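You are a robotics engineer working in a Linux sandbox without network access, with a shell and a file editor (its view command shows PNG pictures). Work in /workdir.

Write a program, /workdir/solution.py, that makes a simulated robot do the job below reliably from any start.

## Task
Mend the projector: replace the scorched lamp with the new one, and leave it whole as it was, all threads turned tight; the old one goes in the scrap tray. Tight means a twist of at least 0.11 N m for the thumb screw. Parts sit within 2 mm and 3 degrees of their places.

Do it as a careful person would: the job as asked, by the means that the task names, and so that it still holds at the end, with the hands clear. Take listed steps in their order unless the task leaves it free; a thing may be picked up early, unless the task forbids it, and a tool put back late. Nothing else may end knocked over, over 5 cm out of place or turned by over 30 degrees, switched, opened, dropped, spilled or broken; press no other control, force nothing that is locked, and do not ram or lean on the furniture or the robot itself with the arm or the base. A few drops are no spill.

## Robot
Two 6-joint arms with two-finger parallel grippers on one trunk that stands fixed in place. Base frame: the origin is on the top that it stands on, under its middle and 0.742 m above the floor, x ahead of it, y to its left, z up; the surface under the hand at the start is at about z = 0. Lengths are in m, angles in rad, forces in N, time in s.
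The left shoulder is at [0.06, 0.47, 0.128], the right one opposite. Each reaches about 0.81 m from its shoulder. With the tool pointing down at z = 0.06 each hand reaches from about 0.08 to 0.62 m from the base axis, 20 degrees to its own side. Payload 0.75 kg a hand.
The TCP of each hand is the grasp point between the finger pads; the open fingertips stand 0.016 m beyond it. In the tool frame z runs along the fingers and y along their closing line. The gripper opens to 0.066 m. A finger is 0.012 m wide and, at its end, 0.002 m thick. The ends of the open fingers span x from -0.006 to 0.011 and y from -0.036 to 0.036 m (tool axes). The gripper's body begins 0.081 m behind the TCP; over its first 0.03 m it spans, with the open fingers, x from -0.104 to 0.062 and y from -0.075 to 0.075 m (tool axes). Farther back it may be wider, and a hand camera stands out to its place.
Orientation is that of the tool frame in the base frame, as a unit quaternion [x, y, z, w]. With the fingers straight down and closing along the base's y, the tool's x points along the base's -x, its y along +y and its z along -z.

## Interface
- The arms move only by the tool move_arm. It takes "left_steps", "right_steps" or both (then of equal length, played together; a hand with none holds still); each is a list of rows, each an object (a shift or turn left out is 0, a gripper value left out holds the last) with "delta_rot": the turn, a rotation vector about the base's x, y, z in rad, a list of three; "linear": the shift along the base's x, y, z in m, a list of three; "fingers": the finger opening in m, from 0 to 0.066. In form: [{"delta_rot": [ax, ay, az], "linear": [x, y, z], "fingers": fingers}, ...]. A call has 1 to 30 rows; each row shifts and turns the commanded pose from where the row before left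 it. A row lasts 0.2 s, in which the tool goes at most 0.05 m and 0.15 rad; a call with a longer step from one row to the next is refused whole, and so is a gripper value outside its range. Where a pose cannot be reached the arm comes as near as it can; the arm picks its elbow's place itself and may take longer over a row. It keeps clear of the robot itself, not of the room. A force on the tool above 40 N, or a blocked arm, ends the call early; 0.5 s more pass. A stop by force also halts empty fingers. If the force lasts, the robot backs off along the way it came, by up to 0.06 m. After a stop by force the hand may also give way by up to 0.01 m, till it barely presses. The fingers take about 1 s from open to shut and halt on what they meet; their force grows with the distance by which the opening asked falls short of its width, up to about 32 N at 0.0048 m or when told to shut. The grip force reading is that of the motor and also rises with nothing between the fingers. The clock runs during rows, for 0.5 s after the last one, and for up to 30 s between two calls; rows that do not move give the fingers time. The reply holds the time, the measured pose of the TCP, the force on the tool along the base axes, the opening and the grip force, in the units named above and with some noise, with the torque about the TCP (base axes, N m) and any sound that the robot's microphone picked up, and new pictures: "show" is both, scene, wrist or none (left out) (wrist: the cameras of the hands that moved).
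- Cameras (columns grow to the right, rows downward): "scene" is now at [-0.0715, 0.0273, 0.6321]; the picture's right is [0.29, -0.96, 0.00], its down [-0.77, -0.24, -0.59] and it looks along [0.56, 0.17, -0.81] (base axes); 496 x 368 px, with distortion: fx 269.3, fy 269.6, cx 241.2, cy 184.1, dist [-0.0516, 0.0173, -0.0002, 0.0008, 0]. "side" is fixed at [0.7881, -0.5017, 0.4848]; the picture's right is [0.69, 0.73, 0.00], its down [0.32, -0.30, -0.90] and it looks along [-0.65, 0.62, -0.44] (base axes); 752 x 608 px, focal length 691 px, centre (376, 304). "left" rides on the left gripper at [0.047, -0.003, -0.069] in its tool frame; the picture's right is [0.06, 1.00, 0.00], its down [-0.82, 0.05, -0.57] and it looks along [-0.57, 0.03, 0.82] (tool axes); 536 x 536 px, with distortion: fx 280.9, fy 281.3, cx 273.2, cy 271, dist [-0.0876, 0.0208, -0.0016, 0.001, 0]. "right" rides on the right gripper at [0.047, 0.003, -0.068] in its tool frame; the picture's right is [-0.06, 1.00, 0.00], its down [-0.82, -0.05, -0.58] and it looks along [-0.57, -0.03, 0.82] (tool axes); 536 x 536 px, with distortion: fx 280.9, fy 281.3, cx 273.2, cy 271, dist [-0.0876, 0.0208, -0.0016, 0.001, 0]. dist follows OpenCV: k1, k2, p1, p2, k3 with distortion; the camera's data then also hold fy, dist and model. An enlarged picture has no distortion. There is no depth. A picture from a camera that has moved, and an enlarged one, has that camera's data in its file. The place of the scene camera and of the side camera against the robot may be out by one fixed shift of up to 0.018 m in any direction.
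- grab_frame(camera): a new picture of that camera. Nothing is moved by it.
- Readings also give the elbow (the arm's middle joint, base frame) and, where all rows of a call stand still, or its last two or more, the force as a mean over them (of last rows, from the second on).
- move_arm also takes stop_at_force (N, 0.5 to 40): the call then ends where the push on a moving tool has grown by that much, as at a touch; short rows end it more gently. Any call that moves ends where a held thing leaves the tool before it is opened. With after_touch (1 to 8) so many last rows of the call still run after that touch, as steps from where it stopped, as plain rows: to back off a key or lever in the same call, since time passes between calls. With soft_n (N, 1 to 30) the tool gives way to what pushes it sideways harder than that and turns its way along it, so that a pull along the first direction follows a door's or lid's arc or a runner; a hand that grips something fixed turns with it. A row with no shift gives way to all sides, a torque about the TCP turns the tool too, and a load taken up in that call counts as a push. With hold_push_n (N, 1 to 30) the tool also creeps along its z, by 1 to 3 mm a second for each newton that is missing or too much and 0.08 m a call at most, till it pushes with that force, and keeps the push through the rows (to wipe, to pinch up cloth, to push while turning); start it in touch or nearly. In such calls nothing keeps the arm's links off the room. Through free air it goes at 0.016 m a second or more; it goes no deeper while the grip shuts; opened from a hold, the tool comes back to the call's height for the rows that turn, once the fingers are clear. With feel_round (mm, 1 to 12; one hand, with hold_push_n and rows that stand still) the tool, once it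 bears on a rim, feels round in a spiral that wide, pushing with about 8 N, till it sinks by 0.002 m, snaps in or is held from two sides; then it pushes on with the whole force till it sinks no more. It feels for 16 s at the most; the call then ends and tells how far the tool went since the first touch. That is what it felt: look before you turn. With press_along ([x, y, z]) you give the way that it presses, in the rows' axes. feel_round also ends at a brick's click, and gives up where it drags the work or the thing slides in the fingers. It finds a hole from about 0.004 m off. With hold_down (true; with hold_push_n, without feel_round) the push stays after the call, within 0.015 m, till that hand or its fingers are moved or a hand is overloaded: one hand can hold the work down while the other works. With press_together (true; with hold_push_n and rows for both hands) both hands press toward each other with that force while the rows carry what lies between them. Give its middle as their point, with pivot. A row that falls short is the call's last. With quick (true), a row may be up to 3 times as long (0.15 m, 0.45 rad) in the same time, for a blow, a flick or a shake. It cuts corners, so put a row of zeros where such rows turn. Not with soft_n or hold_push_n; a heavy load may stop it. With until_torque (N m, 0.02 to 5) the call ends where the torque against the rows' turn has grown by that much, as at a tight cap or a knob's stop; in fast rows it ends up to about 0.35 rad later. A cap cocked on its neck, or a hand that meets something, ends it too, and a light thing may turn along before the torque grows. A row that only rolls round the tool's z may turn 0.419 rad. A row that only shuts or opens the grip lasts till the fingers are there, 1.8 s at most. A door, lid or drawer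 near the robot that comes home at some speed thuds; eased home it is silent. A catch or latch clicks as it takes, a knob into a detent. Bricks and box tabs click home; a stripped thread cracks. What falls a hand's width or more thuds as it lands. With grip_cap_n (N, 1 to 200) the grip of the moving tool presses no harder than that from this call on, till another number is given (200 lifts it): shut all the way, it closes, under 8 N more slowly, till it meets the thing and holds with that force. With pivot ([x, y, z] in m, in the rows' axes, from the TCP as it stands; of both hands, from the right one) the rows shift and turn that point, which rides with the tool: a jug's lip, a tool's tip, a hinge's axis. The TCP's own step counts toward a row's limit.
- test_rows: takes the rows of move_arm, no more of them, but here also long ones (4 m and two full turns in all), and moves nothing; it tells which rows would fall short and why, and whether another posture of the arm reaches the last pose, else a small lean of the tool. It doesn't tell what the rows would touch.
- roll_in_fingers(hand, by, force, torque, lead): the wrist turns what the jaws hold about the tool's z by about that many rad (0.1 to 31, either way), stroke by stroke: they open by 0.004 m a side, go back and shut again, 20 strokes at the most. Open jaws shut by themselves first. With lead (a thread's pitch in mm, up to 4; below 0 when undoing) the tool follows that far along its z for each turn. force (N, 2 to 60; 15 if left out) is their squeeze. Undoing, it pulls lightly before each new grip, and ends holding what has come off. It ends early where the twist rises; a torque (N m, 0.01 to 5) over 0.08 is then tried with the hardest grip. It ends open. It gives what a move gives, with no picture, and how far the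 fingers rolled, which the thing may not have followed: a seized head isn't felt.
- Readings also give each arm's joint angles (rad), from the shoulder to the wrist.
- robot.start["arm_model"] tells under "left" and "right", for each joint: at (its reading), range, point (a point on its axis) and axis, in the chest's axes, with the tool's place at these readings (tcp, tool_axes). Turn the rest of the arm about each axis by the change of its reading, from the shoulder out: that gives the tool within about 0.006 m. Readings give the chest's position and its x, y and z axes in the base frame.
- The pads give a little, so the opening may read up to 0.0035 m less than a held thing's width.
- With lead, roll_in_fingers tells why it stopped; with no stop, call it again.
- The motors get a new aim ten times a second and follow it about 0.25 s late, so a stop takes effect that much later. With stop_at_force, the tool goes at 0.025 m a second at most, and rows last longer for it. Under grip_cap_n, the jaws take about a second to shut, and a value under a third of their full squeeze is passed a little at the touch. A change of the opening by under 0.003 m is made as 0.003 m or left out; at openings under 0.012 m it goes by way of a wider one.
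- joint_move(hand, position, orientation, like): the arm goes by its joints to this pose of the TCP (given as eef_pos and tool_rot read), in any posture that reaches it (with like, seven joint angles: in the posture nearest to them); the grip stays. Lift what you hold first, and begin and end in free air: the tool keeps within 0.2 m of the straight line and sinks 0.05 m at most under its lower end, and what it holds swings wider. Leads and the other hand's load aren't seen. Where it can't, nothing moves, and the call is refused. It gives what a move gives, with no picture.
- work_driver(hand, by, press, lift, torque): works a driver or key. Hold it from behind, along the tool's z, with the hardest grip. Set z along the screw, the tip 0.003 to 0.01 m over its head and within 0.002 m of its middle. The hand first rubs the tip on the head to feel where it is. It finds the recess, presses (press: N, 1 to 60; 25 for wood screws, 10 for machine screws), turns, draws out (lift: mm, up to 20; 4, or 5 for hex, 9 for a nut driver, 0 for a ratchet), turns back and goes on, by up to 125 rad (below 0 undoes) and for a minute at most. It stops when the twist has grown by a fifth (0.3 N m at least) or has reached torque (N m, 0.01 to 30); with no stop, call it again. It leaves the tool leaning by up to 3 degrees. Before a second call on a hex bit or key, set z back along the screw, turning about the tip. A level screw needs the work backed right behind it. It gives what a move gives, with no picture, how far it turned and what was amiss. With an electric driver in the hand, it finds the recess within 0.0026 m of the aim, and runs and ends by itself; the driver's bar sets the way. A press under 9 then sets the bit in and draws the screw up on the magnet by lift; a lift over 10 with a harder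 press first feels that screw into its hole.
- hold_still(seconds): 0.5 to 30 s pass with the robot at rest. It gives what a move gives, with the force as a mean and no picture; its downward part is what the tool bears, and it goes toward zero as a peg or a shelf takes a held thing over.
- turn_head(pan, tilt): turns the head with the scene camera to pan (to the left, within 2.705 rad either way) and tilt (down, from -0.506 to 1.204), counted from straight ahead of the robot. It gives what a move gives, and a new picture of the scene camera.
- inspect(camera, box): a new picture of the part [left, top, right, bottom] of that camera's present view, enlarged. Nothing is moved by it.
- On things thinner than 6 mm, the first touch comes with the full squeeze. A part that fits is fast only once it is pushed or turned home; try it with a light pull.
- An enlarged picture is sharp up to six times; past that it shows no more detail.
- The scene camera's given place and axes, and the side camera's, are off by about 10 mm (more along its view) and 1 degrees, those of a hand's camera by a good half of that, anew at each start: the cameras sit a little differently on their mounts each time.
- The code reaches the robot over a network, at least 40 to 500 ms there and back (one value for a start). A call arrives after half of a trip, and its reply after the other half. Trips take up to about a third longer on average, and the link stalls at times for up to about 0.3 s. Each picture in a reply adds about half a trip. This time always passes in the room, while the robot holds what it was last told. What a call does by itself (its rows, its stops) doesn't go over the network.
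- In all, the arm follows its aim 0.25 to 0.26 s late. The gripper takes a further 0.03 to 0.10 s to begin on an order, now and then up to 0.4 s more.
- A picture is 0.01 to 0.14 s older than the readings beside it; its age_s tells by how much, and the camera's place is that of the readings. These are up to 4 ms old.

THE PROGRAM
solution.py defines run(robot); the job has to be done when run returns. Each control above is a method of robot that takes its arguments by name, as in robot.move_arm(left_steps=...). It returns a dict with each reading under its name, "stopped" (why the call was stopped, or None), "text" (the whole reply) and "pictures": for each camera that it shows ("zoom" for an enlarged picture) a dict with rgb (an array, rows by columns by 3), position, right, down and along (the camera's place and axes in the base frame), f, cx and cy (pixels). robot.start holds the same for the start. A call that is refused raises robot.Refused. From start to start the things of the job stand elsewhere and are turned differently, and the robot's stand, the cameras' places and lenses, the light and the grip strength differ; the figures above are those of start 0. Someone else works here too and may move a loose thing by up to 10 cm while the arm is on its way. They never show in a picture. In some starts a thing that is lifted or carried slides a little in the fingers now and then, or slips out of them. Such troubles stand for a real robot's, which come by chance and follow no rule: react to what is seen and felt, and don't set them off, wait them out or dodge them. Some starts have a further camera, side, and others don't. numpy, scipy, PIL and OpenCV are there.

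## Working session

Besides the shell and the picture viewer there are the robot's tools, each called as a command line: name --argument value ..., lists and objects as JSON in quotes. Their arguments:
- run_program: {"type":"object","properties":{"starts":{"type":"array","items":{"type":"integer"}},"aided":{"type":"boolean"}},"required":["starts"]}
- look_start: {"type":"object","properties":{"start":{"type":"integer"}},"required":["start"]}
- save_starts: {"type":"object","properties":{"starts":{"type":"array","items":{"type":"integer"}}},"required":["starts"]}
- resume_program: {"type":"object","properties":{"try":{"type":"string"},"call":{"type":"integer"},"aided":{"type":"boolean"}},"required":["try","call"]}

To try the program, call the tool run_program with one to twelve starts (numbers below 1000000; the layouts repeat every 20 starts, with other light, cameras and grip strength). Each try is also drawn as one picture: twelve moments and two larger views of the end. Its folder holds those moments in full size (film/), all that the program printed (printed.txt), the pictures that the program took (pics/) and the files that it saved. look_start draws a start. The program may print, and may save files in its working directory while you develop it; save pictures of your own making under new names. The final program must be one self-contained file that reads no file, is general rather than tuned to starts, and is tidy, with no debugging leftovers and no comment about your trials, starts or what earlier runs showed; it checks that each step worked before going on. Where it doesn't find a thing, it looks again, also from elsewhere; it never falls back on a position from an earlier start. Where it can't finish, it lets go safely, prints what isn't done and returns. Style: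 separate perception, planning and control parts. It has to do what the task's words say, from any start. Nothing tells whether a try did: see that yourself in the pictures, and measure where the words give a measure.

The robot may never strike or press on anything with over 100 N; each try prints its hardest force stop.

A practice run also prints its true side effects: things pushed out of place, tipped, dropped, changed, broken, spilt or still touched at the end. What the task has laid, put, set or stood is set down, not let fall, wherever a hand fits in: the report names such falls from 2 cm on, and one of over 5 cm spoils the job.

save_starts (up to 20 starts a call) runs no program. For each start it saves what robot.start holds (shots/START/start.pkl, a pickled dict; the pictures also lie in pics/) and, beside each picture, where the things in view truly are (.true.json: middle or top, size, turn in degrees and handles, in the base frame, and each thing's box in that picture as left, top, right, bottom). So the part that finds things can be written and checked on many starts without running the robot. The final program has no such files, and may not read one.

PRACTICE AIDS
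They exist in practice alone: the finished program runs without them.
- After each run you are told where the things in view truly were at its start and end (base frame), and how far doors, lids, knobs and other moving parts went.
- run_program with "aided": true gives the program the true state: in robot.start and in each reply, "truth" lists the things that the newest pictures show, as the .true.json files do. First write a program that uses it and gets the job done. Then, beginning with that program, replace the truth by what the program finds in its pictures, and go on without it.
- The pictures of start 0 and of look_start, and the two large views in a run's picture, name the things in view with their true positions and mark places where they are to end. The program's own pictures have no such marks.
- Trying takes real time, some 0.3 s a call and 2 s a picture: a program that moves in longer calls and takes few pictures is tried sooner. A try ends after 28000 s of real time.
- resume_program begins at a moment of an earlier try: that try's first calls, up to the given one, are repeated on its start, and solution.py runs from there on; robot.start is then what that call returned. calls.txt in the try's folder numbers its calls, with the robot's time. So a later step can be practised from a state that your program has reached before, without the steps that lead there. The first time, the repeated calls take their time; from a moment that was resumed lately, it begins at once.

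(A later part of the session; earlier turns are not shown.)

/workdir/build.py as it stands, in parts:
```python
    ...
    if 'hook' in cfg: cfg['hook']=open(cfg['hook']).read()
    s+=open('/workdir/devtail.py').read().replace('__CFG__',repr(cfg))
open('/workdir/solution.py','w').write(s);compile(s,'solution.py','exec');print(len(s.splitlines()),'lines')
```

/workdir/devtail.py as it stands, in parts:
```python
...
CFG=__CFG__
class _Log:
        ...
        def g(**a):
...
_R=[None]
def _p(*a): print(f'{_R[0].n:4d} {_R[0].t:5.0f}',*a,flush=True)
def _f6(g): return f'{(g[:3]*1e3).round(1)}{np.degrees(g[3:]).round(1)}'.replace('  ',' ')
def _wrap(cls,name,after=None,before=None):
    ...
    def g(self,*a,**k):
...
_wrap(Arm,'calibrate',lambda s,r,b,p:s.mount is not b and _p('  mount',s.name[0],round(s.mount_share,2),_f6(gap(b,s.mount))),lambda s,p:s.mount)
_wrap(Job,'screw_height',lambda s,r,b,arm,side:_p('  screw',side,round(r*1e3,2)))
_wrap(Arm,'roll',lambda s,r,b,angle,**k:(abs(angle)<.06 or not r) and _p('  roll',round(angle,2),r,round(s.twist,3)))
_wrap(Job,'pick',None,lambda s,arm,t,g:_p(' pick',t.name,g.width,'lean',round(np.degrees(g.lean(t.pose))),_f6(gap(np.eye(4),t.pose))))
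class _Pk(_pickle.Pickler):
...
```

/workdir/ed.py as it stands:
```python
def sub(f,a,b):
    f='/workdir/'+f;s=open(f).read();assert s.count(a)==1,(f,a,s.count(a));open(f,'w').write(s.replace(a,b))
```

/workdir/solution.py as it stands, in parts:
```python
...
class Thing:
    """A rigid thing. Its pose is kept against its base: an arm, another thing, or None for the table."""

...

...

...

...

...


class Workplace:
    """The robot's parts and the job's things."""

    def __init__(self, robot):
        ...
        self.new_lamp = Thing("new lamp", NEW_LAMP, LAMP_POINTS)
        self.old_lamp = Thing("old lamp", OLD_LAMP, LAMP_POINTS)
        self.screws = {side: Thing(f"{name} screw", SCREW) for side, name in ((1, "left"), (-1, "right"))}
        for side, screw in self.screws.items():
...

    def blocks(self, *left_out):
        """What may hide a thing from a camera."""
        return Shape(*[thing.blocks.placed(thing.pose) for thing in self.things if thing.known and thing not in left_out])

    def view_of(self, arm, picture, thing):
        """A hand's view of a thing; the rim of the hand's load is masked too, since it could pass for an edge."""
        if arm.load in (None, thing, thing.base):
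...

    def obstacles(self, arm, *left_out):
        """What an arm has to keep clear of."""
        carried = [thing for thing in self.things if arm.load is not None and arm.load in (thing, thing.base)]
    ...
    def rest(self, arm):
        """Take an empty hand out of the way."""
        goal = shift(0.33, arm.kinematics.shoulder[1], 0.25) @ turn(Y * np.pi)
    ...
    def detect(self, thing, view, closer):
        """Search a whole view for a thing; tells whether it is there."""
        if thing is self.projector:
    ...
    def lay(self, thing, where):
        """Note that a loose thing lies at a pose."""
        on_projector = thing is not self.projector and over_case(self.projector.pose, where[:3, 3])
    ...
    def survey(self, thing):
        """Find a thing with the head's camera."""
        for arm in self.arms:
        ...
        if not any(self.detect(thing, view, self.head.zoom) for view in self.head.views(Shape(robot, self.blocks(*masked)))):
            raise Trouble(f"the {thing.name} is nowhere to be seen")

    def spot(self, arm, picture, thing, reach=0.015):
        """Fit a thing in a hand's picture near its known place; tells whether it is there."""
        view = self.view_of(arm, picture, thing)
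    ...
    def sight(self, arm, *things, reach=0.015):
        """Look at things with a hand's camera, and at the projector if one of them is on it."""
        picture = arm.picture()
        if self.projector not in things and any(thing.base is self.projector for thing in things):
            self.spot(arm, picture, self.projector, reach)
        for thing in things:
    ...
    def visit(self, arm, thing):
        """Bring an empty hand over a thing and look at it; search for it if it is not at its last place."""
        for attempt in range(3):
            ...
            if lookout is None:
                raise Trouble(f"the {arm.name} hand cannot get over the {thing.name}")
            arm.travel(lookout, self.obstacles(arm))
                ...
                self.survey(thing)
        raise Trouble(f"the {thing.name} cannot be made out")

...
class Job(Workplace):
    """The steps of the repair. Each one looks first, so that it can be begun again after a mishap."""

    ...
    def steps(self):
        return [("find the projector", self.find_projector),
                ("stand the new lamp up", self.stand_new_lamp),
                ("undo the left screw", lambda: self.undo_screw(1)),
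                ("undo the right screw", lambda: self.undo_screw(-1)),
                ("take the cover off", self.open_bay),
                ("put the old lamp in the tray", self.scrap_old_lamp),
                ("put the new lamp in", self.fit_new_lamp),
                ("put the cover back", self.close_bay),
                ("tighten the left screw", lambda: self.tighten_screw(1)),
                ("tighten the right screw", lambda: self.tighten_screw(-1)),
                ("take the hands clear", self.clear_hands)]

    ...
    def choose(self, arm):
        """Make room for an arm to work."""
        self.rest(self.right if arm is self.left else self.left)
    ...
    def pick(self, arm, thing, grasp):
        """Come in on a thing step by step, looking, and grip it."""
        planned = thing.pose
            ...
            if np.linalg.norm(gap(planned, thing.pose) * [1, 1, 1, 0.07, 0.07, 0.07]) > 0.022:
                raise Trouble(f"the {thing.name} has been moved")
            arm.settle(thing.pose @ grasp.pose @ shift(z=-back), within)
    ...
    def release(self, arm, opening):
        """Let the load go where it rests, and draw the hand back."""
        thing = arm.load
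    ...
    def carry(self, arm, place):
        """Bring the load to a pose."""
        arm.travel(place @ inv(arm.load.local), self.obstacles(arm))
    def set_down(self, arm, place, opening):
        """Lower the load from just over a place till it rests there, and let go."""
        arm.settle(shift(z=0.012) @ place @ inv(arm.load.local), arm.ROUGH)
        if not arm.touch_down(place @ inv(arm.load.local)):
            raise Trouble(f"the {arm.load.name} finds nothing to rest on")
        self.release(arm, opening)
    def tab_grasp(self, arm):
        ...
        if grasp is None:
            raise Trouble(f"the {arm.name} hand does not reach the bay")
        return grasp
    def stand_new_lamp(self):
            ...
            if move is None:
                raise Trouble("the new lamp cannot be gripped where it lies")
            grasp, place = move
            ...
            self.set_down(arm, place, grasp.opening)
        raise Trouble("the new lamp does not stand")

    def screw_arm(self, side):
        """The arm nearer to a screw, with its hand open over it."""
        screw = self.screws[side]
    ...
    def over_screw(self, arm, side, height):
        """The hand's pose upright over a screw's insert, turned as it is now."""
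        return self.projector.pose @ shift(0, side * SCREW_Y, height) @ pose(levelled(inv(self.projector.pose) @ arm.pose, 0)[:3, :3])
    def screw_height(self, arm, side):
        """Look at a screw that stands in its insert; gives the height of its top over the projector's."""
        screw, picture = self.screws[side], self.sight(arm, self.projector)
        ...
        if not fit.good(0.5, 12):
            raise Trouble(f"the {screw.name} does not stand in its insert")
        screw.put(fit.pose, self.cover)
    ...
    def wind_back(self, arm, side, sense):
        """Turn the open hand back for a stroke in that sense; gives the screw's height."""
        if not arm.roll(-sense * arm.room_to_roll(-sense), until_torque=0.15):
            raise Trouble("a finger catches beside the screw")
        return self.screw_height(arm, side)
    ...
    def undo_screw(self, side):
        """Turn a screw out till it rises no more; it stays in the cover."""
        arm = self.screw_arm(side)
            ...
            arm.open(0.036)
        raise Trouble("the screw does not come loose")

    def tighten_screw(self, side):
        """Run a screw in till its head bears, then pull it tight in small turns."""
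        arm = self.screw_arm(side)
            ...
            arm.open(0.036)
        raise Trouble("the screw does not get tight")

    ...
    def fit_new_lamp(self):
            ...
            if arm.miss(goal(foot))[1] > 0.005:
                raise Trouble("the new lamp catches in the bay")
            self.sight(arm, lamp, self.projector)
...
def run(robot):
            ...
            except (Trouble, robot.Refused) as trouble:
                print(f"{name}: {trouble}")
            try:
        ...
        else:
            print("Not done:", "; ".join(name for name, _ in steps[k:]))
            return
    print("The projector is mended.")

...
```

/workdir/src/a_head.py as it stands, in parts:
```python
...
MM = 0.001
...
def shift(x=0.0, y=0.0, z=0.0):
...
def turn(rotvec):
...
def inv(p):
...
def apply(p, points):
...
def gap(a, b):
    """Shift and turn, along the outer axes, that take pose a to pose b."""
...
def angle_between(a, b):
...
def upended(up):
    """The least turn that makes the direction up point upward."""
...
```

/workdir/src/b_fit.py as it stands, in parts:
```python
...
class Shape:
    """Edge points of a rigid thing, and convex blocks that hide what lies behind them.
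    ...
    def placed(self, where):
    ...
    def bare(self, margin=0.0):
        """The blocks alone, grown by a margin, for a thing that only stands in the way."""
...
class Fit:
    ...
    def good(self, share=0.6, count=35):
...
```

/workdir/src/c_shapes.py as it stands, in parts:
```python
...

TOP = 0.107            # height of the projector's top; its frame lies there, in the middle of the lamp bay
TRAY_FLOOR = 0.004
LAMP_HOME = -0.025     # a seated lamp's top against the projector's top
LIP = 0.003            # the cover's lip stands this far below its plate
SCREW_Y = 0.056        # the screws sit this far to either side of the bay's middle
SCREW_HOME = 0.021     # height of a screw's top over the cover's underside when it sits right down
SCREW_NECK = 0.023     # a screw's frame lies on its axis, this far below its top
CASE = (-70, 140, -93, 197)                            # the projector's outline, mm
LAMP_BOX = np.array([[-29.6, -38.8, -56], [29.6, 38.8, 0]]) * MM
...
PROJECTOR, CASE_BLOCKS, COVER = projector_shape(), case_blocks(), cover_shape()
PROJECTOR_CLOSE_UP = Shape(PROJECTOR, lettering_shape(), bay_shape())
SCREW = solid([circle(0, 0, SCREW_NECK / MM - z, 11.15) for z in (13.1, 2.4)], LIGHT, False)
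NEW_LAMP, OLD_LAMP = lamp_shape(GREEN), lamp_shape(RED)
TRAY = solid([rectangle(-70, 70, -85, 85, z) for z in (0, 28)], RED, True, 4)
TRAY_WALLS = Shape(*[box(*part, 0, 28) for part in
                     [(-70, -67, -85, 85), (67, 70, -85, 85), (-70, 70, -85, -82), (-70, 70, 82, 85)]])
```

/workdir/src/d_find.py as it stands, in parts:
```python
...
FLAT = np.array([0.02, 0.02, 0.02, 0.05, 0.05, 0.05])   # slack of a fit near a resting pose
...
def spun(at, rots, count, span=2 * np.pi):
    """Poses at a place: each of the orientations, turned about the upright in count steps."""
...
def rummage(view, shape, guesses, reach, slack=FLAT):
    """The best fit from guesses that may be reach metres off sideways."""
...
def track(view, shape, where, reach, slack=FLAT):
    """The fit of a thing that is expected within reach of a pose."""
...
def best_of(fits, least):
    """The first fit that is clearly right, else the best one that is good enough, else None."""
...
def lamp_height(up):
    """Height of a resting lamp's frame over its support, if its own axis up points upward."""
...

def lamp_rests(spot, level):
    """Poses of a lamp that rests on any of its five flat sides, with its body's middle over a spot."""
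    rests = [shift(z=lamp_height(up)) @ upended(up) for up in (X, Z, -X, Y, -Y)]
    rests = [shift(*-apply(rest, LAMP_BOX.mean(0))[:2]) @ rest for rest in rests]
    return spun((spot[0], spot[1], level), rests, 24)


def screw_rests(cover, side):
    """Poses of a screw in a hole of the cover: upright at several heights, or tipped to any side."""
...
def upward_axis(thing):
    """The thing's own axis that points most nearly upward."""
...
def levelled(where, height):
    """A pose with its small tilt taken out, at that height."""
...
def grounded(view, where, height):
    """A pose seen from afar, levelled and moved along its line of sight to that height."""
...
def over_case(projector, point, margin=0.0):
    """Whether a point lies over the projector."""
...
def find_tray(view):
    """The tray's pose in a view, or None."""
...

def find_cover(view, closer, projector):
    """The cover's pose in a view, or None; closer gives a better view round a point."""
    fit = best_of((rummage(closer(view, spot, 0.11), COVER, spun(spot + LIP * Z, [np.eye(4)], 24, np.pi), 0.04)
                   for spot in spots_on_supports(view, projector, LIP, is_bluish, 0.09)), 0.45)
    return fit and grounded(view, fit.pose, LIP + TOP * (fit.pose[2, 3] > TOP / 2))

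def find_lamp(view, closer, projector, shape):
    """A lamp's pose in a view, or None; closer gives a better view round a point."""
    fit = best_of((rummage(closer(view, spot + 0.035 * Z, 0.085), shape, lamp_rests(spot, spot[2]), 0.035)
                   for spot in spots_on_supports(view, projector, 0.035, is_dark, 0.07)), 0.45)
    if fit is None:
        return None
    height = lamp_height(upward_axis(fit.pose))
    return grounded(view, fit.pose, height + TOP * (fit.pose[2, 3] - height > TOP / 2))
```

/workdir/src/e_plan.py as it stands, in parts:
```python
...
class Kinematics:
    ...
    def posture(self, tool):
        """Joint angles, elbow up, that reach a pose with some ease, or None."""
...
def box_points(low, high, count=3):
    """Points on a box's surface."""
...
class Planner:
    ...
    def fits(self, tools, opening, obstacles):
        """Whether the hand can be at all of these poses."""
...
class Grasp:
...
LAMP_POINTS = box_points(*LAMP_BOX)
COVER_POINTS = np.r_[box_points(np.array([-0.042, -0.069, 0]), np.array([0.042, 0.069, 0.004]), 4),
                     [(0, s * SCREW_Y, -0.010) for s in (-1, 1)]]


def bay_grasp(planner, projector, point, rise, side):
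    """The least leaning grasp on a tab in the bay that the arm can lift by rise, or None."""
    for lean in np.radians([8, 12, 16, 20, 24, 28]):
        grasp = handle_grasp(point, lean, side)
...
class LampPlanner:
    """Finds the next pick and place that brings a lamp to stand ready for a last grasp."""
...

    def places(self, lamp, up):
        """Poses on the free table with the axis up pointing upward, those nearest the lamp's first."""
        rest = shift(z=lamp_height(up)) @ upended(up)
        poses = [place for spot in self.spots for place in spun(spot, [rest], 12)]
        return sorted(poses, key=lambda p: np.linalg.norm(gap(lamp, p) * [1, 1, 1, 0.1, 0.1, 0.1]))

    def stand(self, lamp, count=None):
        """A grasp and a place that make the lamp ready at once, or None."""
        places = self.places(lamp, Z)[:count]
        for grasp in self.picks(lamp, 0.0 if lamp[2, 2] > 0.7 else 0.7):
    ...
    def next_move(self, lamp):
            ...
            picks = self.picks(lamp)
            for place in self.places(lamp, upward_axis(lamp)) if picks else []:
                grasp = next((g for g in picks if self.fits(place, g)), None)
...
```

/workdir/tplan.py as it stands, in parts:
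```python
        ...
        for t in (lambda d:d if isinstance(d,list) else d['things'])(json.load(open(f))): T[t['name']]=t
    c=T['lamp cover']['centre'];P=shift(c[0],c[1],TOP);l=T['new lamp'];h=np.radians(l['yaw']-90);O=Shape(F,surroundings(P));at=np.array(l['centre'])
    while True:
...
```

```bash
cd /workdir && cat > src/g_job.py <<'E'


# ----------------------------------------------------------------------------------------------
# The workplace: where things are, kept up to date by looking
# ----------------------------------------------------------------------------------------------

class Thing:
    """A rigid thing. Its pose is kept against its base: an arm, another thing, or None for the table."""

    def __init__(self, name, shape, points=None, blocks=None):
        self.name, self.shape, self.points = name, shape, points
        self.blocks = (blocks or shape).bare()
        self.base = self.local = None
        self.seen_by = self.seen_from = None      # the arm whose camera saw it last, and that arm's joints then

    @property
    def known(self):
        return self.local is not None and (not isinstance(self.base, Thing) or self.base.known)

    @property
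    def pose(self):
        return self.local if self.base is None else self.base.pose @ self.local

    def put(self, where, base=None):
        self.base, self.local = base, where if base is None else inv(base.pose) @ where
        self.seen_by = None

    def slack(self, arm):
        """How far it may seem to have shifted and turned since it was last seen, if nothing has moved it."""
        if self.base is arm:
            return np.repeat([0.002, 0.02], 3)
        if self.seen_by is not arm:
            return FLAT
        swing = min(np.linalg.norm(arm.joints - self.seen_from), 2.0)
        return np.repeat([0.001 + 0.012 * swing, 0.005 + 0.02 * swing], 3)


class Workplace:
    """The robot's parts and the job's things."""

    def __init__(self, robot):
        self.left, self.right = self.arms = Arm(robot, "left"), Arm(robot, "right")
        self.head = Head(robot)
        self.stand = stand([arm.kinematics.shoulder for arm in self.arms])
        self.projector = Thing("projector", PROJECTOR_CLOSE_UP, blocks=CASE_BLOCKS)
        self.tray = Thing("tray", TRAY, blocks=TRAY_WALLS)
        self.cover = Thing("cover", COVER, COVER_POINTS)
        self.new_lamp = Thing("new lamp", NEW_LAMP, LAMP_POINTS)
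        self.old_lamp = Thing("old lamp", OLD_LAMP, LAMP_POINTS)
        self.screws = {side: Thing(f"{name} screw", SCREW) for side, name in ((1, "left"), (-1, "right"))}
        for side, screw in self.screws.items():
            screw.base, screw.local = self.cover, hanging(side)
        self.cover.base, self.cover.local = self.projector, np.eye(4)
        self.old_lamp.base, self.old_lamp.local = self.projector, shift(z=LAMP_HOME)
        self.things = [self.projector, self.tray, self.cover, self.new_lamp, self.old_lamp, *self.screws.values()]

    def blocks(self, *left_out):
        """What may hide a thing from a camera."""
        return Shape(*[thing.blocks.placed(thing.pose) for thing in self.things if thing.known and thing not in left_out])

    def view_of(self, arm, picture, thing):
        """A hand's view of a thing; the rim of the hand's load is masked too, since it could pass for an edge."""
        lies_on = [self.projector] if thing is self.cover and thing.pose[2, 3] > TOP / 2 else []
        hiding = self.blocks(thing, *lies_on)
        if arm.load not in (None, thing, thing.base):
            hiding = Shape(hiding, arm.load.blocks.bare(0.002).placed(arm.load.pose))
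        return arm.view(picture, hiding)

    def obstacles(self, arm, *left_out):
        """What an arm has to keep clear of."""
        carried = [thing for thing in self.things if arm.load is not None and arm.load in (thing, thing.base)]
        around = surroundings(self.projector.pose) if self.projector.known else Shape()
        others = [other.links() for other in self.arms if other is not arm]
        return Shape(TABLE, self.stand, around, self.blocks(self.projector, *carried, *left_out), *others)

    def on_projector(self, thing):
        """A thing's pose in the projector's frame."""
        return inv(self.projector.pose) @ thing.pose

    def lies_at(self, thing, place, distance, angle):
        """Whether a thing is about at a pose in the projector's frame."""
        miss = gap(place, self.on_projector(thing))
        return np.linalg.norm(miss[:3]) < distance and np.linalg.norm(miss[3:]) < angle

    def rest(self, arm):
        """Take an empty hand out of the way."""
        goal = shift(0.33, arm.kinematics.shoulder[1], 0.25) @ turn(Y * np.pi)
        if arm.load is None and np.any(arm.miss(goal) > 0.1):
            arm.travel(goal, self.obstacles(arm))

    def detect(self, thing, view, closer):
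        """Search a whole view for a thing; tells whether it is there."""
        if thing is self.projector:
            where = find_projector(view)
        elif thing is self.tray:
            where = find_tray(view)
        elif thing is self.cover:
            where = find_cover(view, closer, self.projector.pose, thing.pose)
        else:
            where = find_lamp(view, closer, self.projector.pose, thing.shape)
        if where is not None:
            self.lay(thing, where)
        return where is not None

    def lay(self, thing, where):
        """Note that a loose thing lies at a pose."""
        on_top = thing is not self.projector and over_case(self.projector.pose, where[:3, 3]) and where[2, 3] > TOP / 2
        thing.put(where, self.projector if on_top else None)

    def survey(self, thing):
        """Find a thing with the head's camera."""
        for arm in self.arms:
            self.rest(arm)
        masked = [thing] + [other for other in self.things if thing in (other.base, getattr(other.base, "base", None))]
        robot = Shape(self.stand, *[arm.links() for arm in self.arms])
        if not any(self.detect(thing, view, self.head.zoom) for view in self.head.views(Shape(robot, self.blocks(*masked)))):
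            raise Trouble(f"the {thing.name} is nowhere to be seen")

    def spot(self, arm, picture, thing, reach=0.015):
        """Fit a thing in a hand's picture near its known place; tells whether it is there."""
        fit = track(self.view_of(arm, picture, thing), thing.shape, thing.pose, reach, thing.slack(arm))
        if not fit.good(0.45):
            return False
        if thing is self.projector:
            thing.put(arm.learn(fit.pose, levelled(thing.pose, TOP), (0.0015, 0.008, 0.008, 0.02)))
        elif thing.base is None:
            height = lamp_height(upward_axis(fit.pose)) if thing.points is LAMP_POINTS else 0.0
            thing.put(arm.learn(fit.pose, levelled(fit.pose, height), (0.003, 0.015, 0.015, 1.0)))
        else:
            thing.put(fit.pose, thing.base)
        thing.seen_by, thing.seen_from = arm, arm.joints
        return True

    def glance(self, arm, *things, reach=0.015):
        """Look at things with a hand's camera, and at the projector if one of them is on it.

        Gives the picture and the things that were not made out.
        """
        picture = arm.picture()
        if self.projector not in things and any(thing.base is self.projector for thing in things):
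            self.spot(arm, picture, self.projector, reach)
        return picture, [thing for thing in things if not self.spot(arm, picture, thing, reach)]

    def sight(self, arm, *things, reach=0.015):
        """Look at things that have to be near their known places."""
        picture, missing = self.glance(arm, *things, reach=reach)
        if missing:
            raise Trouble(f"the {missing[0].name} is not where it should be")
        return picture

    def visit(self, arm, thing):
        """Bring an empty hand over a thing and look at it; search for it if it is not at its last place."""
        for attempt in range(4):
            if not thing.known or attempt == 2:
                self.survey(thing)
            if thing.base is None:
                self.lay(thing, thing.pose)
            top = thing.pose[:3, 3] * [1, 1, 0] + Z * max(thing.pose[2, 3] + 0.02, 0.07 + 0.05 * (thing.base is not None))
            lookout = arm.planner.lookout(top, arm.opening, self.obstacles(arm))
            if lookout is None:
                raise Trouble(f"the {arm.name} hand cannot get over the {thing.name}")
            arm.travel(lookout, self.obstacles(arm))
            picture = arm.picture()
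            arm.calibrate(picture)
            if thing.base is self.projector and not self.spot(arm, picture, self.projector, 0.04):
                self.survey(self.projector)
            elif self.spot(arm, picture, thing, 0.04):
                return picture
            elif not self.detect(thing, arm.view(picture, self.blocks(thing, *self.screws.values())), lambda view, *_: view):
                self.survey(thing)
        raise Trouble(f"the {thing.name} cannot be made out")

    def spot_screw(self, arm, picture, side):
        """Fit a screw in its hole of the cover, however it rests there."""
        screw = self.screws[side]
        fit = search([self.view_of(arm, picture, screw)], SCREW, screw_rests(self.cover.pose, side),
                     [0.0015, 0.0015, 0.003, 0.05, 0.05, 0.001], 0, keep=5)
        if not fit.good(0.4, 8):
            raise Trouble(f"the {screw.name} is not in the cover")
        screw.put(fit.pose, self.cover)
        return screw

    def screw_height(self, arm, side):
        """Look at a screw that stands in its insert; gives the height of its top over the projector's."""
        screw, picture = self.screws[side], self.sight(arm, self.projector)
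        insert = self.projector.pose @ shift(0, side * SCREW_Y)
        fit = search([self.view_of(arm, picture, screw)], SCREW, [insert @ shift(z=z) for z in (-0.002, 0.0005, 0.003)],
                     [0.0003, 0.0003, 0.004, 0.01, 0.01, 0.001], 0)
        if not fit.good(0.5, 12):
            raise Trouble(f"the {screw.name} does not stand in its insert")
        screw.put(fit.pose, self.cover)
        return (inv(insert) @ fit.pose)[2, 3] + SCREW_NECK


# ----------------------------------------------------------------------------------------------
# Control: picking things up and setting them down
# ----------------------------------------------------------------------------------------------

class Handling(Workplace):
    """The moves that all steps share."""

    def choose(self, arm):
        """Make room for an arm to work."""
        self.rest(self.right if arm is self.left else self.left)
        return arm

    def nearer_arm(self, thing):
        return self.choose(min(self.arms, key=lambda arm: np.linalg.norm(arm.kinematics.shoulder - thing.pose[:3, 3])))

    def pick(self, arm, thing, grasp):
        """Come in on a thing step by step, looking, and grip it."""
        planned = thing.pose
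        arm.open(grasp.opening)
        arm.travel(planned @ grasp.pose @ shift(z=-0.045), self.obstacles(arm))
        for back, within in ((0.035, arm.ROUGH), (0.02, arm.ROUGH), (0.0, arm.FINE)):
            self.sight(arm, thing, reach=0.02)
            if np.linalg.norm(gap(planned, thing.pose) * [1, 1, 1, 0.07, 0.07, 0.07]) > 0.022:
                raise Trouble(f"the {thing.name} has been moved")
            arm.settle(thing.pose @ grasp.pose @ shift(z=-back), within)
        arm.close(grasp.width)
        thing.put(thing.pose, arm)
        arm.load = thing

    def release(self, arm):
        """Let the load go where it rests, and draw the hand back."""
        thing = arm.load
        arm.ease()
        arm.open(min(0.066, arm.opening + 0.017))
        self.lay(thing, thing.pose)
        arm.move(arm.pose @ shift(z=-0.04))

    def carry(self, arm, place):
        """Bring the load to a pose."""
        arm.travel(place @ inv(arm.load.local), self.obstacles(arm))

    def set_down(self, arm, place):
        """Lower the load from just over a place till it rests there, and let go."""
        arm.settle(shift(z=0.012) @ place @ inv(arm.load.local), arm.ROUGH)
        if not arm.touch_down(place @ inv(arm.load.local)):
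            raise Trouble(f"the {arm.load.name} finds nothing to rest on")
        self.release(arm)

    def aim(self, arm, place, points, within, tries=6):
        """Steer the load by eye till some of its points are sideways as near to a place on the projector as asked.

        Gives the miss that is left.
        """
        load = arm.load
        for attempt in range(tries + 1):
            self.sight(arm, load, self.projector)
            off = apply(self.on_projector(load), points) - apply(place, points)
            miss = np.hypot(off[:, 0], off[:, 1]).max()
            if attempt == tries or (miss < within * (1 + 0.1 * attempt) and np.abs(off[:, 2]).max() < 0.003):
                return miss
            goal = self.projector.pose @ place @ inv(load.local)
            if attempt % 2:
                arm.move(shift(z=0.005) @ goal)
            arm.move(goal, 0.004)

    def tab_grasp(self, arm):
        grasp = bay_grasp(arm.planner, self.projector.pose, (0, 0, 0.013), 0.075, arm.side, 16)
        if grasp is None:
            raise Trouble(f"the {arm.name} hand does not reach the bay")
        return grasp

    def lamp_planner(self, arm, lamp):
        return LampPlanner(arm.planner, self.obstacles(arm, lamp), self.tab_grasp(arm))


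# ----------------------------------------------------------------------------------------------
# The job
# ----------------------------------------------------------------------------------------------

class Job(Handling):
    """The steps of the repair. Each one looks first, so that it can be begun again after a mishap."""

    PARKING = shift(CASE[0] * MM, CASE[3] * MM, LIP) @ turn(-Z * np.pi / 4) @ shift(0.037)
    HEAD_WIDTH = 0.0215
    TIGHT = 0.2        # the twist to reach, well over the 0.11 N m asked for, since its reading is rough

    def steps(self):
        return [("find the projector", self.find_projector),
                ("stand the new lamp up", self.stand_new_lamp),
                ("undo the left screw", lambda: self.undo_screw(1)),
                ("undo the right screw", lambda: self.undo_screw(-1)),
                ("take the cover off", self.open_bay),
                ("put the old lamp in the tray", self.scrap_old_lamp),
                ("put the new lamp in", self.fit_new_lamp),
                ("put the cover back", self.close_bay),
                ("tighten the left screw", lambda: self.tighten_screw(1)),
                ("tighten the right screw", lambda: self.tighten_screw(-1)),
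                ("take the hands clear", self.clear_hands)]

    def find_projector(self):
        self.survey(self.projector)
        from_afar = self.projector.pose
        self.visit(self.left, self.projector)
        error = gap(from_afar, self.projector.pose)[:3]
        if np.linalg.norm(error) < 0.045:
            self.head.error = pose(at=error)

    def clear_hands(self):
        for arm in self.arms:
            self.rest(arm)

    # The screws

    def screw_arm(self, side):
        """The arm nearer to a screw, with its hand open over it."""
        arm = self.nearer_arm(self.screws[side])
        arm.open(0.036)
        self.straighten_screw(arm, side, self.visit(arm, self.cover))
        arm.travel(self.over_screw(arm, side, 0.05), self.obstacles(arm))
        return arm

    def over_screw(self, arm, side, height):
        """The hand's pose upright over a screw's insert, turned as it is now."""
        return self.projector.pose @ shift(0, side * SCREW_Y, height) @ pose(levelled(self.on_projector(arm), 0)[:3, :3])

    def wind_back(self, arm, side, sense):
        """Turn the open hand back for a stroke in that sense; gives the screw's height."""
        if not arm.roll(-sense * arm.room_to_roll(-sense), until_torque=0.15):
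            raise Trouble("a finger catches beside the screw")
        return self.screw_height(arm, side)

    def grip_screw(self, arm, side, height, squeeze):
        if self.on_projector(arm)[2, 3] > height + 0.015:
            arm.settle(self.over_screw(arm, side, height + 0.022), arm.ROUGH)
            self.sight(arm, self.projector)
        arm.settle(self.over_screw(arm, side, height + 0.005), (1 * MM, 1.5 * MM, 0.02))
        arm.centre()
        arm.close(self.HEAD_WIDTH, squeeze)

    def leave_screw(self, arm):
        arm.ease()
        arm.open(0.036)
        arm.move(arm.pose @ shift(z=-0.03))

    def undo_screw(self, side):
        """Turn a screw out till it rises no more; it stays in the cover."""
        arm = self.screw_arm(side)
        heights, squeeze = [], 20
        for _ in range(16):
            heights.append(self.wind_back(arm, side, -1))
            stalled = len(heights) > 2 and heights[-1] - heights[-3] < 0.6 * MM
            if stalled and heights[-1] > 0.024:
                return self.leave_screw(arm)
            squeeze = 200 if stalled else squeeze
            self.grip_screw(arm, side, heights[-1], squeeze)
            arm.roll(-arm.room_to_roll(-1))
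            arm.open(0.036)
        raise Trouble("the screw does not come loose")

    def tighten_screw(self, side):
        """Run a screw in till its head bears, then pull it tight in small turns."""
        arm = self.screw_arm(side)
        bears = False
        for _ in range(16):
            height = self.wind_back(arm, side, 1)
            self.grip_screw(arm, side, height, 25 if bears else 15)
            if bears and height < SCREW_HOME + 0.0015:
                for _ in range(30):
                    arm.roll(0.05)
                    if arm.twist > self.TIGHT:
                        arm.roll(-0.03)
                        return self.leave_screw(arm)
            else:
                arm.push(-2 * Z)
            bears = not arm.roll(arm.room_to_roll(1), until_torque=0.12)
            arm.centre()
            arm.open(0.036)
        raise Trouble("the screw does not get tight")

    def straighten_screw(self, arm, side, picture):
        """Right a screw if it has tipped in its hole, by closing the fingers round the hole; gives a new picture."""
        for _ in range(4):
            axis = self.spot_screw(arm, picture, side).local[:3, 2]
            if angle_between(axis, Z) < 0.25:
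                return picture
            grasps = [Grasp((0, side * SCREW_Y, 0.018), sense * axis * [1, 1, 0], -Z, self.HEAD_WIDTH, 0.052)
                      for sense in (1, -1)]
            grasps = [g for g in grasps if arm.kinematics.posture(self.cover.pose @ g.pose) is not None]
            if not grasps:
                break
            grasp = min(grasps, key=lambda g: arm.miss(self.cover.pose @ g.pose)[2])
            arm.open(grasp.opening)
            arm.travel(self.cover.pose @ grasp.pose @ shift(z=-0.035), self.obstacles(arm))
            for back, within in ((0.022, arm.ROUGH), (0.0, arm.FINE)):
                self.sight(arm, self.cover)
                arm.settle(self.cover.pose @ grasp.pose @ shift(z=-back), within)
            arm.open(self.HEAD_WIDTH + 0.003)
            self.leave_screw(arm)
            picture = self.visit(arm, self.cover)
        raise Trouble(f"the {self.screws[side].name} does not get upright")

    # The cover

    def pick_cover(self, arm):
        grasp = bay_grasp(arm.planner, self.projector.pose, (0, 0.011, 0.014), 0.03, arm.side, 8)
        if grasp is None:
            raise Trouble(f"the {arm.name} hand does not reach the cover")
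        self.pick(arm, self.cover, grasp)

    def lift_cover(self, arm):
        """Lift the held cover till its screws hang clear of the projector."""
        arm.move(shift(z=max(0.0, 0.022 - self.on_projector(self.cover)[2, 3])) @ arm.pose, 0.005)
        for side, screw in self.screws.items():
            screw.local = hanging(side)

    def park_cover(self, arm):
        """Lay the held cover across the projector's corner, where its screws hang free and so stay upright."""
        self.lift_cover(arm)
        self.carry(arm, shift(z=0.02) @ self.projector.pose @ self.PARKING)
        self.glance(arm, self.cover, self.projector)
        self.set_down(arm, self.projector.pose @ self.PARKING)

    def open_bay(self):
        """See to it that the cover is parked; gives the last picture of it."""
        arm = self.choose(self.left)
        for _ in range(3):
            picture = self.visit(arm, self.cover)
            if self.lies_at(self.cover, self.PARKING, 0.008, 0.15):
                return picture
            self.pick_cover(arm)
            self.park_cover(arm)
        raise Trouble("the cover does not stay where it is put")

    def screws_sink(self, arm):
        """Whether both screws still hang right down in the held cover."""
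        picture = self.sight(arm, self.cover)
        tops = [apply(self.spot_screw(arm, picture, side).local, SCREW_NECK * Z) for side in self.screws]
        for side, screw in self.screws.items():
            screw.local = hanging(side)
        return all(top[2] < SCREW_HOME + 0.0025 and np.hypot(top[0], abs(top[1]) - SCREW_Y) < 0.005 for top in tops)

    def close_bay(self):
        """Thread the cover's hanging screws into their inserts, trying gently first, and seat it."""
        arm, cover = self.choose(self.left), self.cover
        picture = self.visit(arm, cover)
        if self.lies_at(cover, np.eye(4), 0.003, 0.04):
            return
        if not self.lies_at(cover, self.PARKING, 0.008, 0.15):
            picture = self.open_bay()
        for side in self.screws:
            picture = self.straighten_screw(arm, side, picture)
        self.pick_cover(arm)
        self.lift_cover(arm)
        self.carry(arm, shift(z=0.022) @ self.projector.pose)
        for _ in range(6):
            if self.aim(arm, shift(z=SCREW_HANG + 0.003), SCREW_TIPS, 0.0009) < 0.0018:
                arm.move(self.projector.pose @ shift(z=SCREW_HANG - 0.0035) @ inv(cover.local), 0.002)
                if self.screws_sink(arm):
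                    break
            arm.move(shift(z=0.01) @ arm.pose, 0.003)
        else:
            raise Trouble("the screws do not find their inserts")
        arm.move(self.projector.pose @ shift(z=-0.003) @ inv(cover.local), 0.002, touching=True)
        self.release(arm)
        self.visit(arm, cover)
        if not self.lies_at(cover, np.eye(4), 0.003, 0.04):
            raise Trouble("the cover does not sit in its place")

    # The lamps

    def in_bay(self, lamp):
        return self.lies_at(lamp, shift(z=LAMP_HOME + 0.025), 0.035, 0.1) and np.hypot(*self.on_projector(lamp)[:2, 3]) < 0.006

    def scrap_old_lamp(self):
        arm, lamp = self.choose(self.right), self.old_lamp
        self.survey(self.tray)
        self.visit(arm, lamp)
        if self.in_bay(lamp):
            self.pick(arm, lamp, self.tab_grasp(arm))
            seated = arm.pose
            for force in range(4, 40, 4):
                arm.push(force * Z)
                if arm.pose[2, 3] > seated[2, 3] + 0.003:
                    break
            arm.move(shift(z=0.067 - self.on_projector(lamp)[2, 3]) @ arm.pose, 0.005)
        else:
            grasps = self.lamp_planner(arm, lamp).picks(lamp.pose)
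            if not grasps and self.in_tray(lamp):
                return
            if not grasps:
                raise Trouble("the old lamp cannot be gripped where it lies")
            self.pick(arm, lamp, grasps[0])
        self.lay_in_tray(arm)

    def in_tray(self, lamp):
        return np.all(np.abs(apply(inv(self.tray.pose) @ lamp.pose, LAMP_BOX.mean(0))) < [0.05, 0.065, 0.06])

    def lay_in_tray(self, arm):
        lamp = self.old_lamp
        for _ in range(3):
            spot = self.tray.pose[:3, 3] + TRAY_FLOOR * Z
            place = self.lamp_planner(arm, lamp).put_away(lamp.pose, lamp.local, arm.opening + 0.017, [spot])
            if place is None:
                raise Trouble("the hand has no room in the tray")
            self.carry(arm, shift(z=0.045) @ place)
            _, missing = self.glance(arm, lamp, self.tray, reach=0.03)
            if self.tray in missing:
                self.survey(self.tray)
            offset = self.tray.pose[:3, 3] + TRAY_FLOOR * Z - spot
            if self.tray not in missing and np.linalg.norm(offset) < 0.04:
                return self.set_down(arm, pose(at=offset) @ place)
        raise Trouble("the tray cannot be made out")

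    def lay_on_table(self, arm):
        lamp = arm.load
        planner = self.lamp_planner(arm, lamp)
        place = planner.put_away(lamp.pose, lamp.local, arm.opening + 0.017, planner.spots)
        if place is None:
            raise Trouble(f"there is no room for the {lamp.name}")
        self.carry(arm, shift(z=0.02) @ place)
        self.glance(arm, lamp)
        self.set_down(arm, place)

    def stand_new_lamp(self):
        """Get the new lamp upright, turned so that its tab can be taken for the bay."""
        arm, lamp = self.choose(self.left), self.new_lamp
        for _ in range(5):
            self.visit(arm, lamp)
            planner = self.lamp_planner(arm, lamp)
            if self.in_bay(lamp) or planner.ready(lamp.pose):
                return
            move = planner.next_move(lamp.pose)
            if move is None:
                raise Trouble("the new lamp cannot be gripped where it lies")
            grasp, place = move
            self.pick(arm, lamp, grasp)
            self.carry(arm, shift(z=0.02) @ place)
            self.glance(arm, lamp)
            self.set_down(arm, place)
        raise Trouble("the new lamp does not stand")

    def enter_bay(self, arm):
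        """Lower the held lamp's foot into the bay."""
        lamp, height = arm.load, lamp_height(Z)
        self.carry(arm, self.projector.pose @ shift(z=height + 0.016))
        for _ in range(4):
            self.aim(arm, shift(z=height + 0.005), LAMP_POINTS[LAMP_POINTS[:, 2] == -height], 0.001)
            goal = self.projector.pose @ shift(z=height - 0.01) @ inv(lamp.local)
            arm.move(goal, 0.004)
            if arm.miss(goal)[1] < 0.005:
                return
            arm.move(shift(z=0.012) @ arm.pose)
        raise Trouble("the new lamp catches at the bay's rim")

    def fit_new_lamp(self):
        arm, lamp = self.choose(self.left), self.new_lamp
        self.stand_new_lamp()
        self.pick(arm, lamp, self.tab_grasp(arm))
        if not self.in_bay(lamp):
            self.enter_bay(arm)
        for height in (0.015, LAMP_HOME + 0.005):
            if self.on_projector(lamp)[2, 3] > height:
                self.glance(arm, lamp, self.projector)
                goal = self.projector.pose @ shift(z=height) @ inv(lamp.local)
                arm.move(goal, 0.004)
                if arm.miss(goal)[1] > 0.005:
                    raise Trouble("the new lamp catches in the bay")
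        arm.heard = ""
        for force in range(4, 40, 4):
            if not arm.push(-force * Z) or "snap" in arm.heard:
                break
        snapped = "snap" in arm.heard
        self.release(arm)
        self.sight(arm, lamp)
        if not self.lies_at(lamp, shift(z=LAMP_HOME), 0.004 if snapped else 0.0015, 0.06):
            raise Trouble("the new lamp has not gone home")

    # Mishaps

    def recover(self):
        """Put down what the hands hold, open them and lift them."""
        for arm in self.arms:
            arm.ease()
            if arm.load is self.cover:
                self.park_cover(arm)
            elif arm.load is self.old_lamp:
                self.lay_in_tray(arm)
            elif arm.load is self.new_lamp:
                self.lay_on_table(arm)
            elif arm.pose[2, 3] < 0.2:
                arm.open(min(0.066, max(arm.opening + 0.008, 0.028)))
                arm.move(arm.pose @ shift(z=-0.035))

    def let_go(self):
        """Lower any load till it rests, and take the hands clear."""
        for arm in self.arms:
            if arm.load is not None:
                if not arm.touch_down(arm.pose, arm.pose[2, 3]):
                    raise Trouble(f"the {arm.load.name} finds nothing to rest on")
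                self.release(arm)
        self.clear_hands()


def attempt(job, refused, name, step, tries=5):
    """Do a step, recovering and beginning it again after mishaps; tells whether it got done."""
    for k in range(tries):
        try:
            if k:
                job.recover()
            step()
            return True
        except (Trouble, refused) as trouble:
            print(f"{name}: {trouble}")
    return False


def run(robot):
    job = Job(robot)
    steps = job.steps()
    for k, (name, step) in enumerate(steps):
        if not attempt(job, robot.Refused, name, step):
            if not attempt(job, robot.Refused, "put things down", job.recover, 1) or not attempt(job, robot.Refused, "clear", job.clear_hands, 1):
                attempt(job, robot.Refused, "let go", job.let_go, 1)
            print("Not done:", "; ".join(name for name, _ in steps[k:]))
            return
    print("The projector is mended.")
E
python3 - <<'E'
from ed import sub
sub('src/c_shapes.py','''SCREW_NECK = 0.023 ''','''SCREW_HANG = 0.010     # how far its tip then stands out below the cover
SCREW_NECK = 0.023 ''')
sub('src/d_find.py','''def screw_rests(cover, side):''','''def hanging(side):
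    """The pose of a screw that sits right down in its hole, in the cover's frame."""
    return shift(0, side * SCREW_Y, SCREW_HOME - SCREW_NECK)


def screw_rests(cover, side):''')
sub('src/d_find.py','''def find_cover(view, closer, projector):
    """The cover's pose in a view, or None; closer gives a better view round a point."""''','''def find_cover(view, closer, projector, before):
    """The cover's pose in a view, or None; as both its ends look alike, it is taken to have turned little."""''')
sub('src/d_find.py','''    return fit and grounded(view, fit.pose, LIP + TOP * (fit.pose[2, 3] > TOP / 2))''','''    if fit is None:
        return None
    where = fit.pose @ turn(Z * np.pi * (fit.pose[:3, 0] @ before[:3, 0] < 0))
    return grounded(view, where, LIP + TOP * (where[2, 3] > TOP / 2))''')
sub('src/e_plan.py','''COVER_POINTS = np.r_[box_points(np.array([-0.042, -0.069, 0]), np.array([0.042, 0.069, 0.004]), 4),
                     [(0, s * SCREW_Y, -0.010) for s in (-1, 1)]]''','''SCREW_TIPS = np.array([(0, s * SCREW_Y, -SCREW_HANG) for s in (-1, 1)])
COVER_POINTS = np.r_[box_points(np.array([-0.042, -0.069, 0]), np.array([0.042, 0.069, 0.004]), 4), SCREW_TIPS]''')
sub('src/e_plan.py','''def bay_grasp(planner, projector, point, rise, side):
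    """The least leaning grasp on a tab in the bay that the arm can lift by rise, or None."""
    for lean in np.radians([8, 12, 16, 20, 24, 28]):''','''def bay_grasp(planner, projector, point, rise, side, least):
    """The least leaning grasp, from least degrees on, on a tab in the bay that the arm can lift by rise, or None."""
    for lean in np.radians(np.arange(least, 30, 4)):''')
sub('src/e_plan.py','''    def places(self, lamp, up):
        """Poses on the free table with the axis up pointing upward, those nearest the lamp's first."""
        rest = shift(z=lamp_height(up)) @ upended(up)
        poses = [place for spot in self.spots for place in spun(spot, [rest], 12)]
        return sorted(poses, key=lambda p: np.linalg.norm(gap(lamp, p) * [1, 1, 1, 0.1, 0.1, 0.1]))
''','''    def places(self, lamp, up, spots):
        """Poses over spots with the axis up pointing upward, those nearest the lamp's first."""
        poses = [place for spot in spots for place in spun(spot, [lamp_rest(up)], 12)]
        return sorted(poses, key=lambda p: np.linalg.norm(gap(lamp, p) * [1, 1, 1, 0.1, 0.1, 0.1]))

    def put_away(self, lamp, in_hand, opening, spots):
        """A pose over one of the spots in which the hand can leave the lamp as it holds it, or None."""
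        return next((place for place in self.places(lamp, upward_axis(lamp), spots)
                     if self.planner.fits([place @ inv(in_hand)], min(opening, 0.066), self.obstacles)), None)
''')
sub('src/e_plan.py','self.places(lamp, Z)[:count]','self.places(lamp, Z, self.spots)[:count]')
sub('src/e_plan.py','self.places(lamp, upward_axis(lamp)) if picks','self.places(lamp, upward_axis(lamp), self.spots) if picks')
sub('src/d_find.py','''def lamp_rests(spot, level):
    """Poses of a lamp that rests on any of its five flat sides, with its body's middle over a spot."""
    rests = [shift(z=lamp_height(up)) @ upended(up) for up in (X, Z, -X, Y, -Y)]
    rests = [shift(*-apply(rest, LAMP_BOX.mean(0))[:2]) @ rest for rest in rests]
    return spun((spot[0], spot[1], level), rests, 24)
''','''def lamp_rest(up):
    """The pose of a lamp that rests with its own axis up pointing upward, its body's middle over the origin."""
    rest = shift(z=lamp_height(up)) @ upended(up)
    return shift(*-apply(rest, LAMP_BOX.mean(0))[:2]) @ rest
''')
sub('src/d_find.py','''    fit = best_of((rummage(closer(view, spot + 0.035 * Z, 0.085), shape, lamp_rests(spot, spot[2]), 0.035)''','''    rests = [lamp_rest(up) for up in (X, Z, -X, Y, -Y)]
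    fit = best_of((rummage(closer(view, spot + 0.035 * Z, 0.085), shape, spun(spot, rests, 24), 0.035)''')
sub('devtail.py',"_wrap(Job,'screw_height'","_wrap(Workplace,'screw_height'")
sub('devtail.py',"_wrap(Job,'pick'","""_wrap(Handling,'aim',lambda s,r,b,*a,**k:_p('  aim',_R[0].n-b,round(r*1e3,1)),lambda *a,**k:_R[0].n)
_search=search
def search(views,shape,*a,**k):
    f=_search(views,shape,*a,**k)
    if shape is SCREW: _SF[:]=[views[0],f]
    return f
_SF=[]
def _screw(s,r,b,arm,picture,side):
    v,f=_SF;_p('  spot screw',side,f'{f.share:.2f}/{int(f.count)}',_f6(gap(hanging(side),r.local)))
    if CFG.get('loud') or f.share<.55: cv2.imwrite(f'fit_{_R[0].n:04d}_screw{side}.jpg',_draw(v,SCREW,f.pose,2,gamma=.7))
_wrap(Workplace,'spot_screw',_screw)
_wrap(Handling,'pick'""")
E
cat tplan.py; cat tfind.py
```

```text
from dev import *
import time,sys
load('abcde')
s=pickle.load(open('shots/0/start.pkl','rb'))
K={h:Kinematics(s['arm_model'][h],np.array(s['chest position'])) for h in('left','right')}
PL={h:Planner(K[h]) for h in K};F=Shape(TABLE,stand([k.shoulder for k in K.values()]))
print(len(LAMP_GRASPS))
rng=np.random.default_rng(int(sys.argv[1]) if len(sys.argv)>1 else 0)
for k in range(20):
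    T={}
    for f in glob.glob(f'shots/{k}/pics/*.true.json'):
        for t in (lambda d:d if isinstance(d,list) else d['things'])(json.load(open(f))): T[t['name']]=t
    c=T['lamp cover']['centre'];P=shift(c[0],c[1],TOP);l=T['new lamp'];h=np.radians(l['yaw']-90);O=Shape(F,surroundings(P));at=np.array(l['centre'])
    while True:
        if len(sys.argv)>1: h=rng.uniform(0,6.28);at=np.array(l['centre'])+np.r_[rng.uniform(-.07,.07,2),0]
        u=np.array([np.cos(h),np.sin(h),0]);W=pose(np.c_[Z,np.cross(u,Z),u],at+u*.0175)
        if len(sys.argv)==1 or distances(apply(W,np.r_[LAMP_POINTS,[[0,0,.021]]])+.005*Z,Shape(surroundings(P),Shape(TABLE,stand([k.shoulder for k in K.values()])))).min()>.004: break
    t0=time.time();last=bay_grasp(PL['left'],P,.013,.075,1);old=bay_grasp(PL['right'],P,.013,.075,-1)
    lp=LampPlanner(PL['left'],O,last);out=[]
    for i in range(3):
        if lp.ready(W): break
        m=lp.next_move(W)
        if m is None: out.append('NONE');break
        g,W2=m;q=K['left'].posture(W@g.pose)
        r=PL['left'].route(q,W@g.pose,shift(z=.015)@W2@g.pose,g.width,O,apply(inv(g.pose),LAMP_POINTS))
        out.append((int(g.width*1e3),round(np.degrees(g.lean(W))),round(np.degrees(g.lean(W2))),W2[:2,3].round(2).tolist(),r and (len(r),float(round(max(p[2,3] for p in r),2)))));W=W2
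    r=PL['left'].route(K['left'].posture(W@last.pose),W@last.pose,P@shift(z=.07)@last.pose,.012,O,apply(inv(last.pose),LAMP_POINTS)) if lp.ready(W) else None
    print(k,len(lp.spots),[round(np.degrees(g.lean(np.eye(4)))) if g else None for g in(last,old)],out,r and (len(r),float(round(max(p[2,3] for p in r),2))),round(time.time()-t0,1))
from dev import *
import time
load('abcd')
for k in range(20):
    s=pickle.load(open(f'shots/{k}/start.pkl','rb'))
    T={}
    for f in glob.glob(f'shots/{k}/pics/*.true.json'):
        for t in (lambda d:d if isinstance(d,list) else d['things'])(json.load(open(f))): T[t['name']]=t
    p=Picture(s['pictures']['scene']);v=View(p,p.reported);t0=time.time()
    f=find_projector(v);c=T['lamp cover']['centre'];P=shift(c[0],c[1],TOP)
    if f is None: print(k,'no projector',peaks(v,TOP,is_yellow,.05,.15));continue
    g=gap(P,f.pose);v=View(p,P@inv(f.pose)@p.reported,CASE_BLOCKS.placed(P));t1=time.time()
    tr=find_tray(v);t2=time.time()
    pk=peaks(v,.035,is_dark,.07,.15);l=np.array(T['new lamp']['centre']);d=[np.hypot(*(q-l)[:2]) for q in pk]
    print(k,round(f.share,2),(g[:3]*1e3).round(),np.degrees(g[3:]).round(1),round(t1-t0,1),'tray',tr and (round(tr.share,2),((tr.pose[:3,3]-T['scrap tray']['centre'])*1e3).round()),round(t2-t1,1),'lamp',len(pk),np.argmin(d),round(min(d),3))
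```

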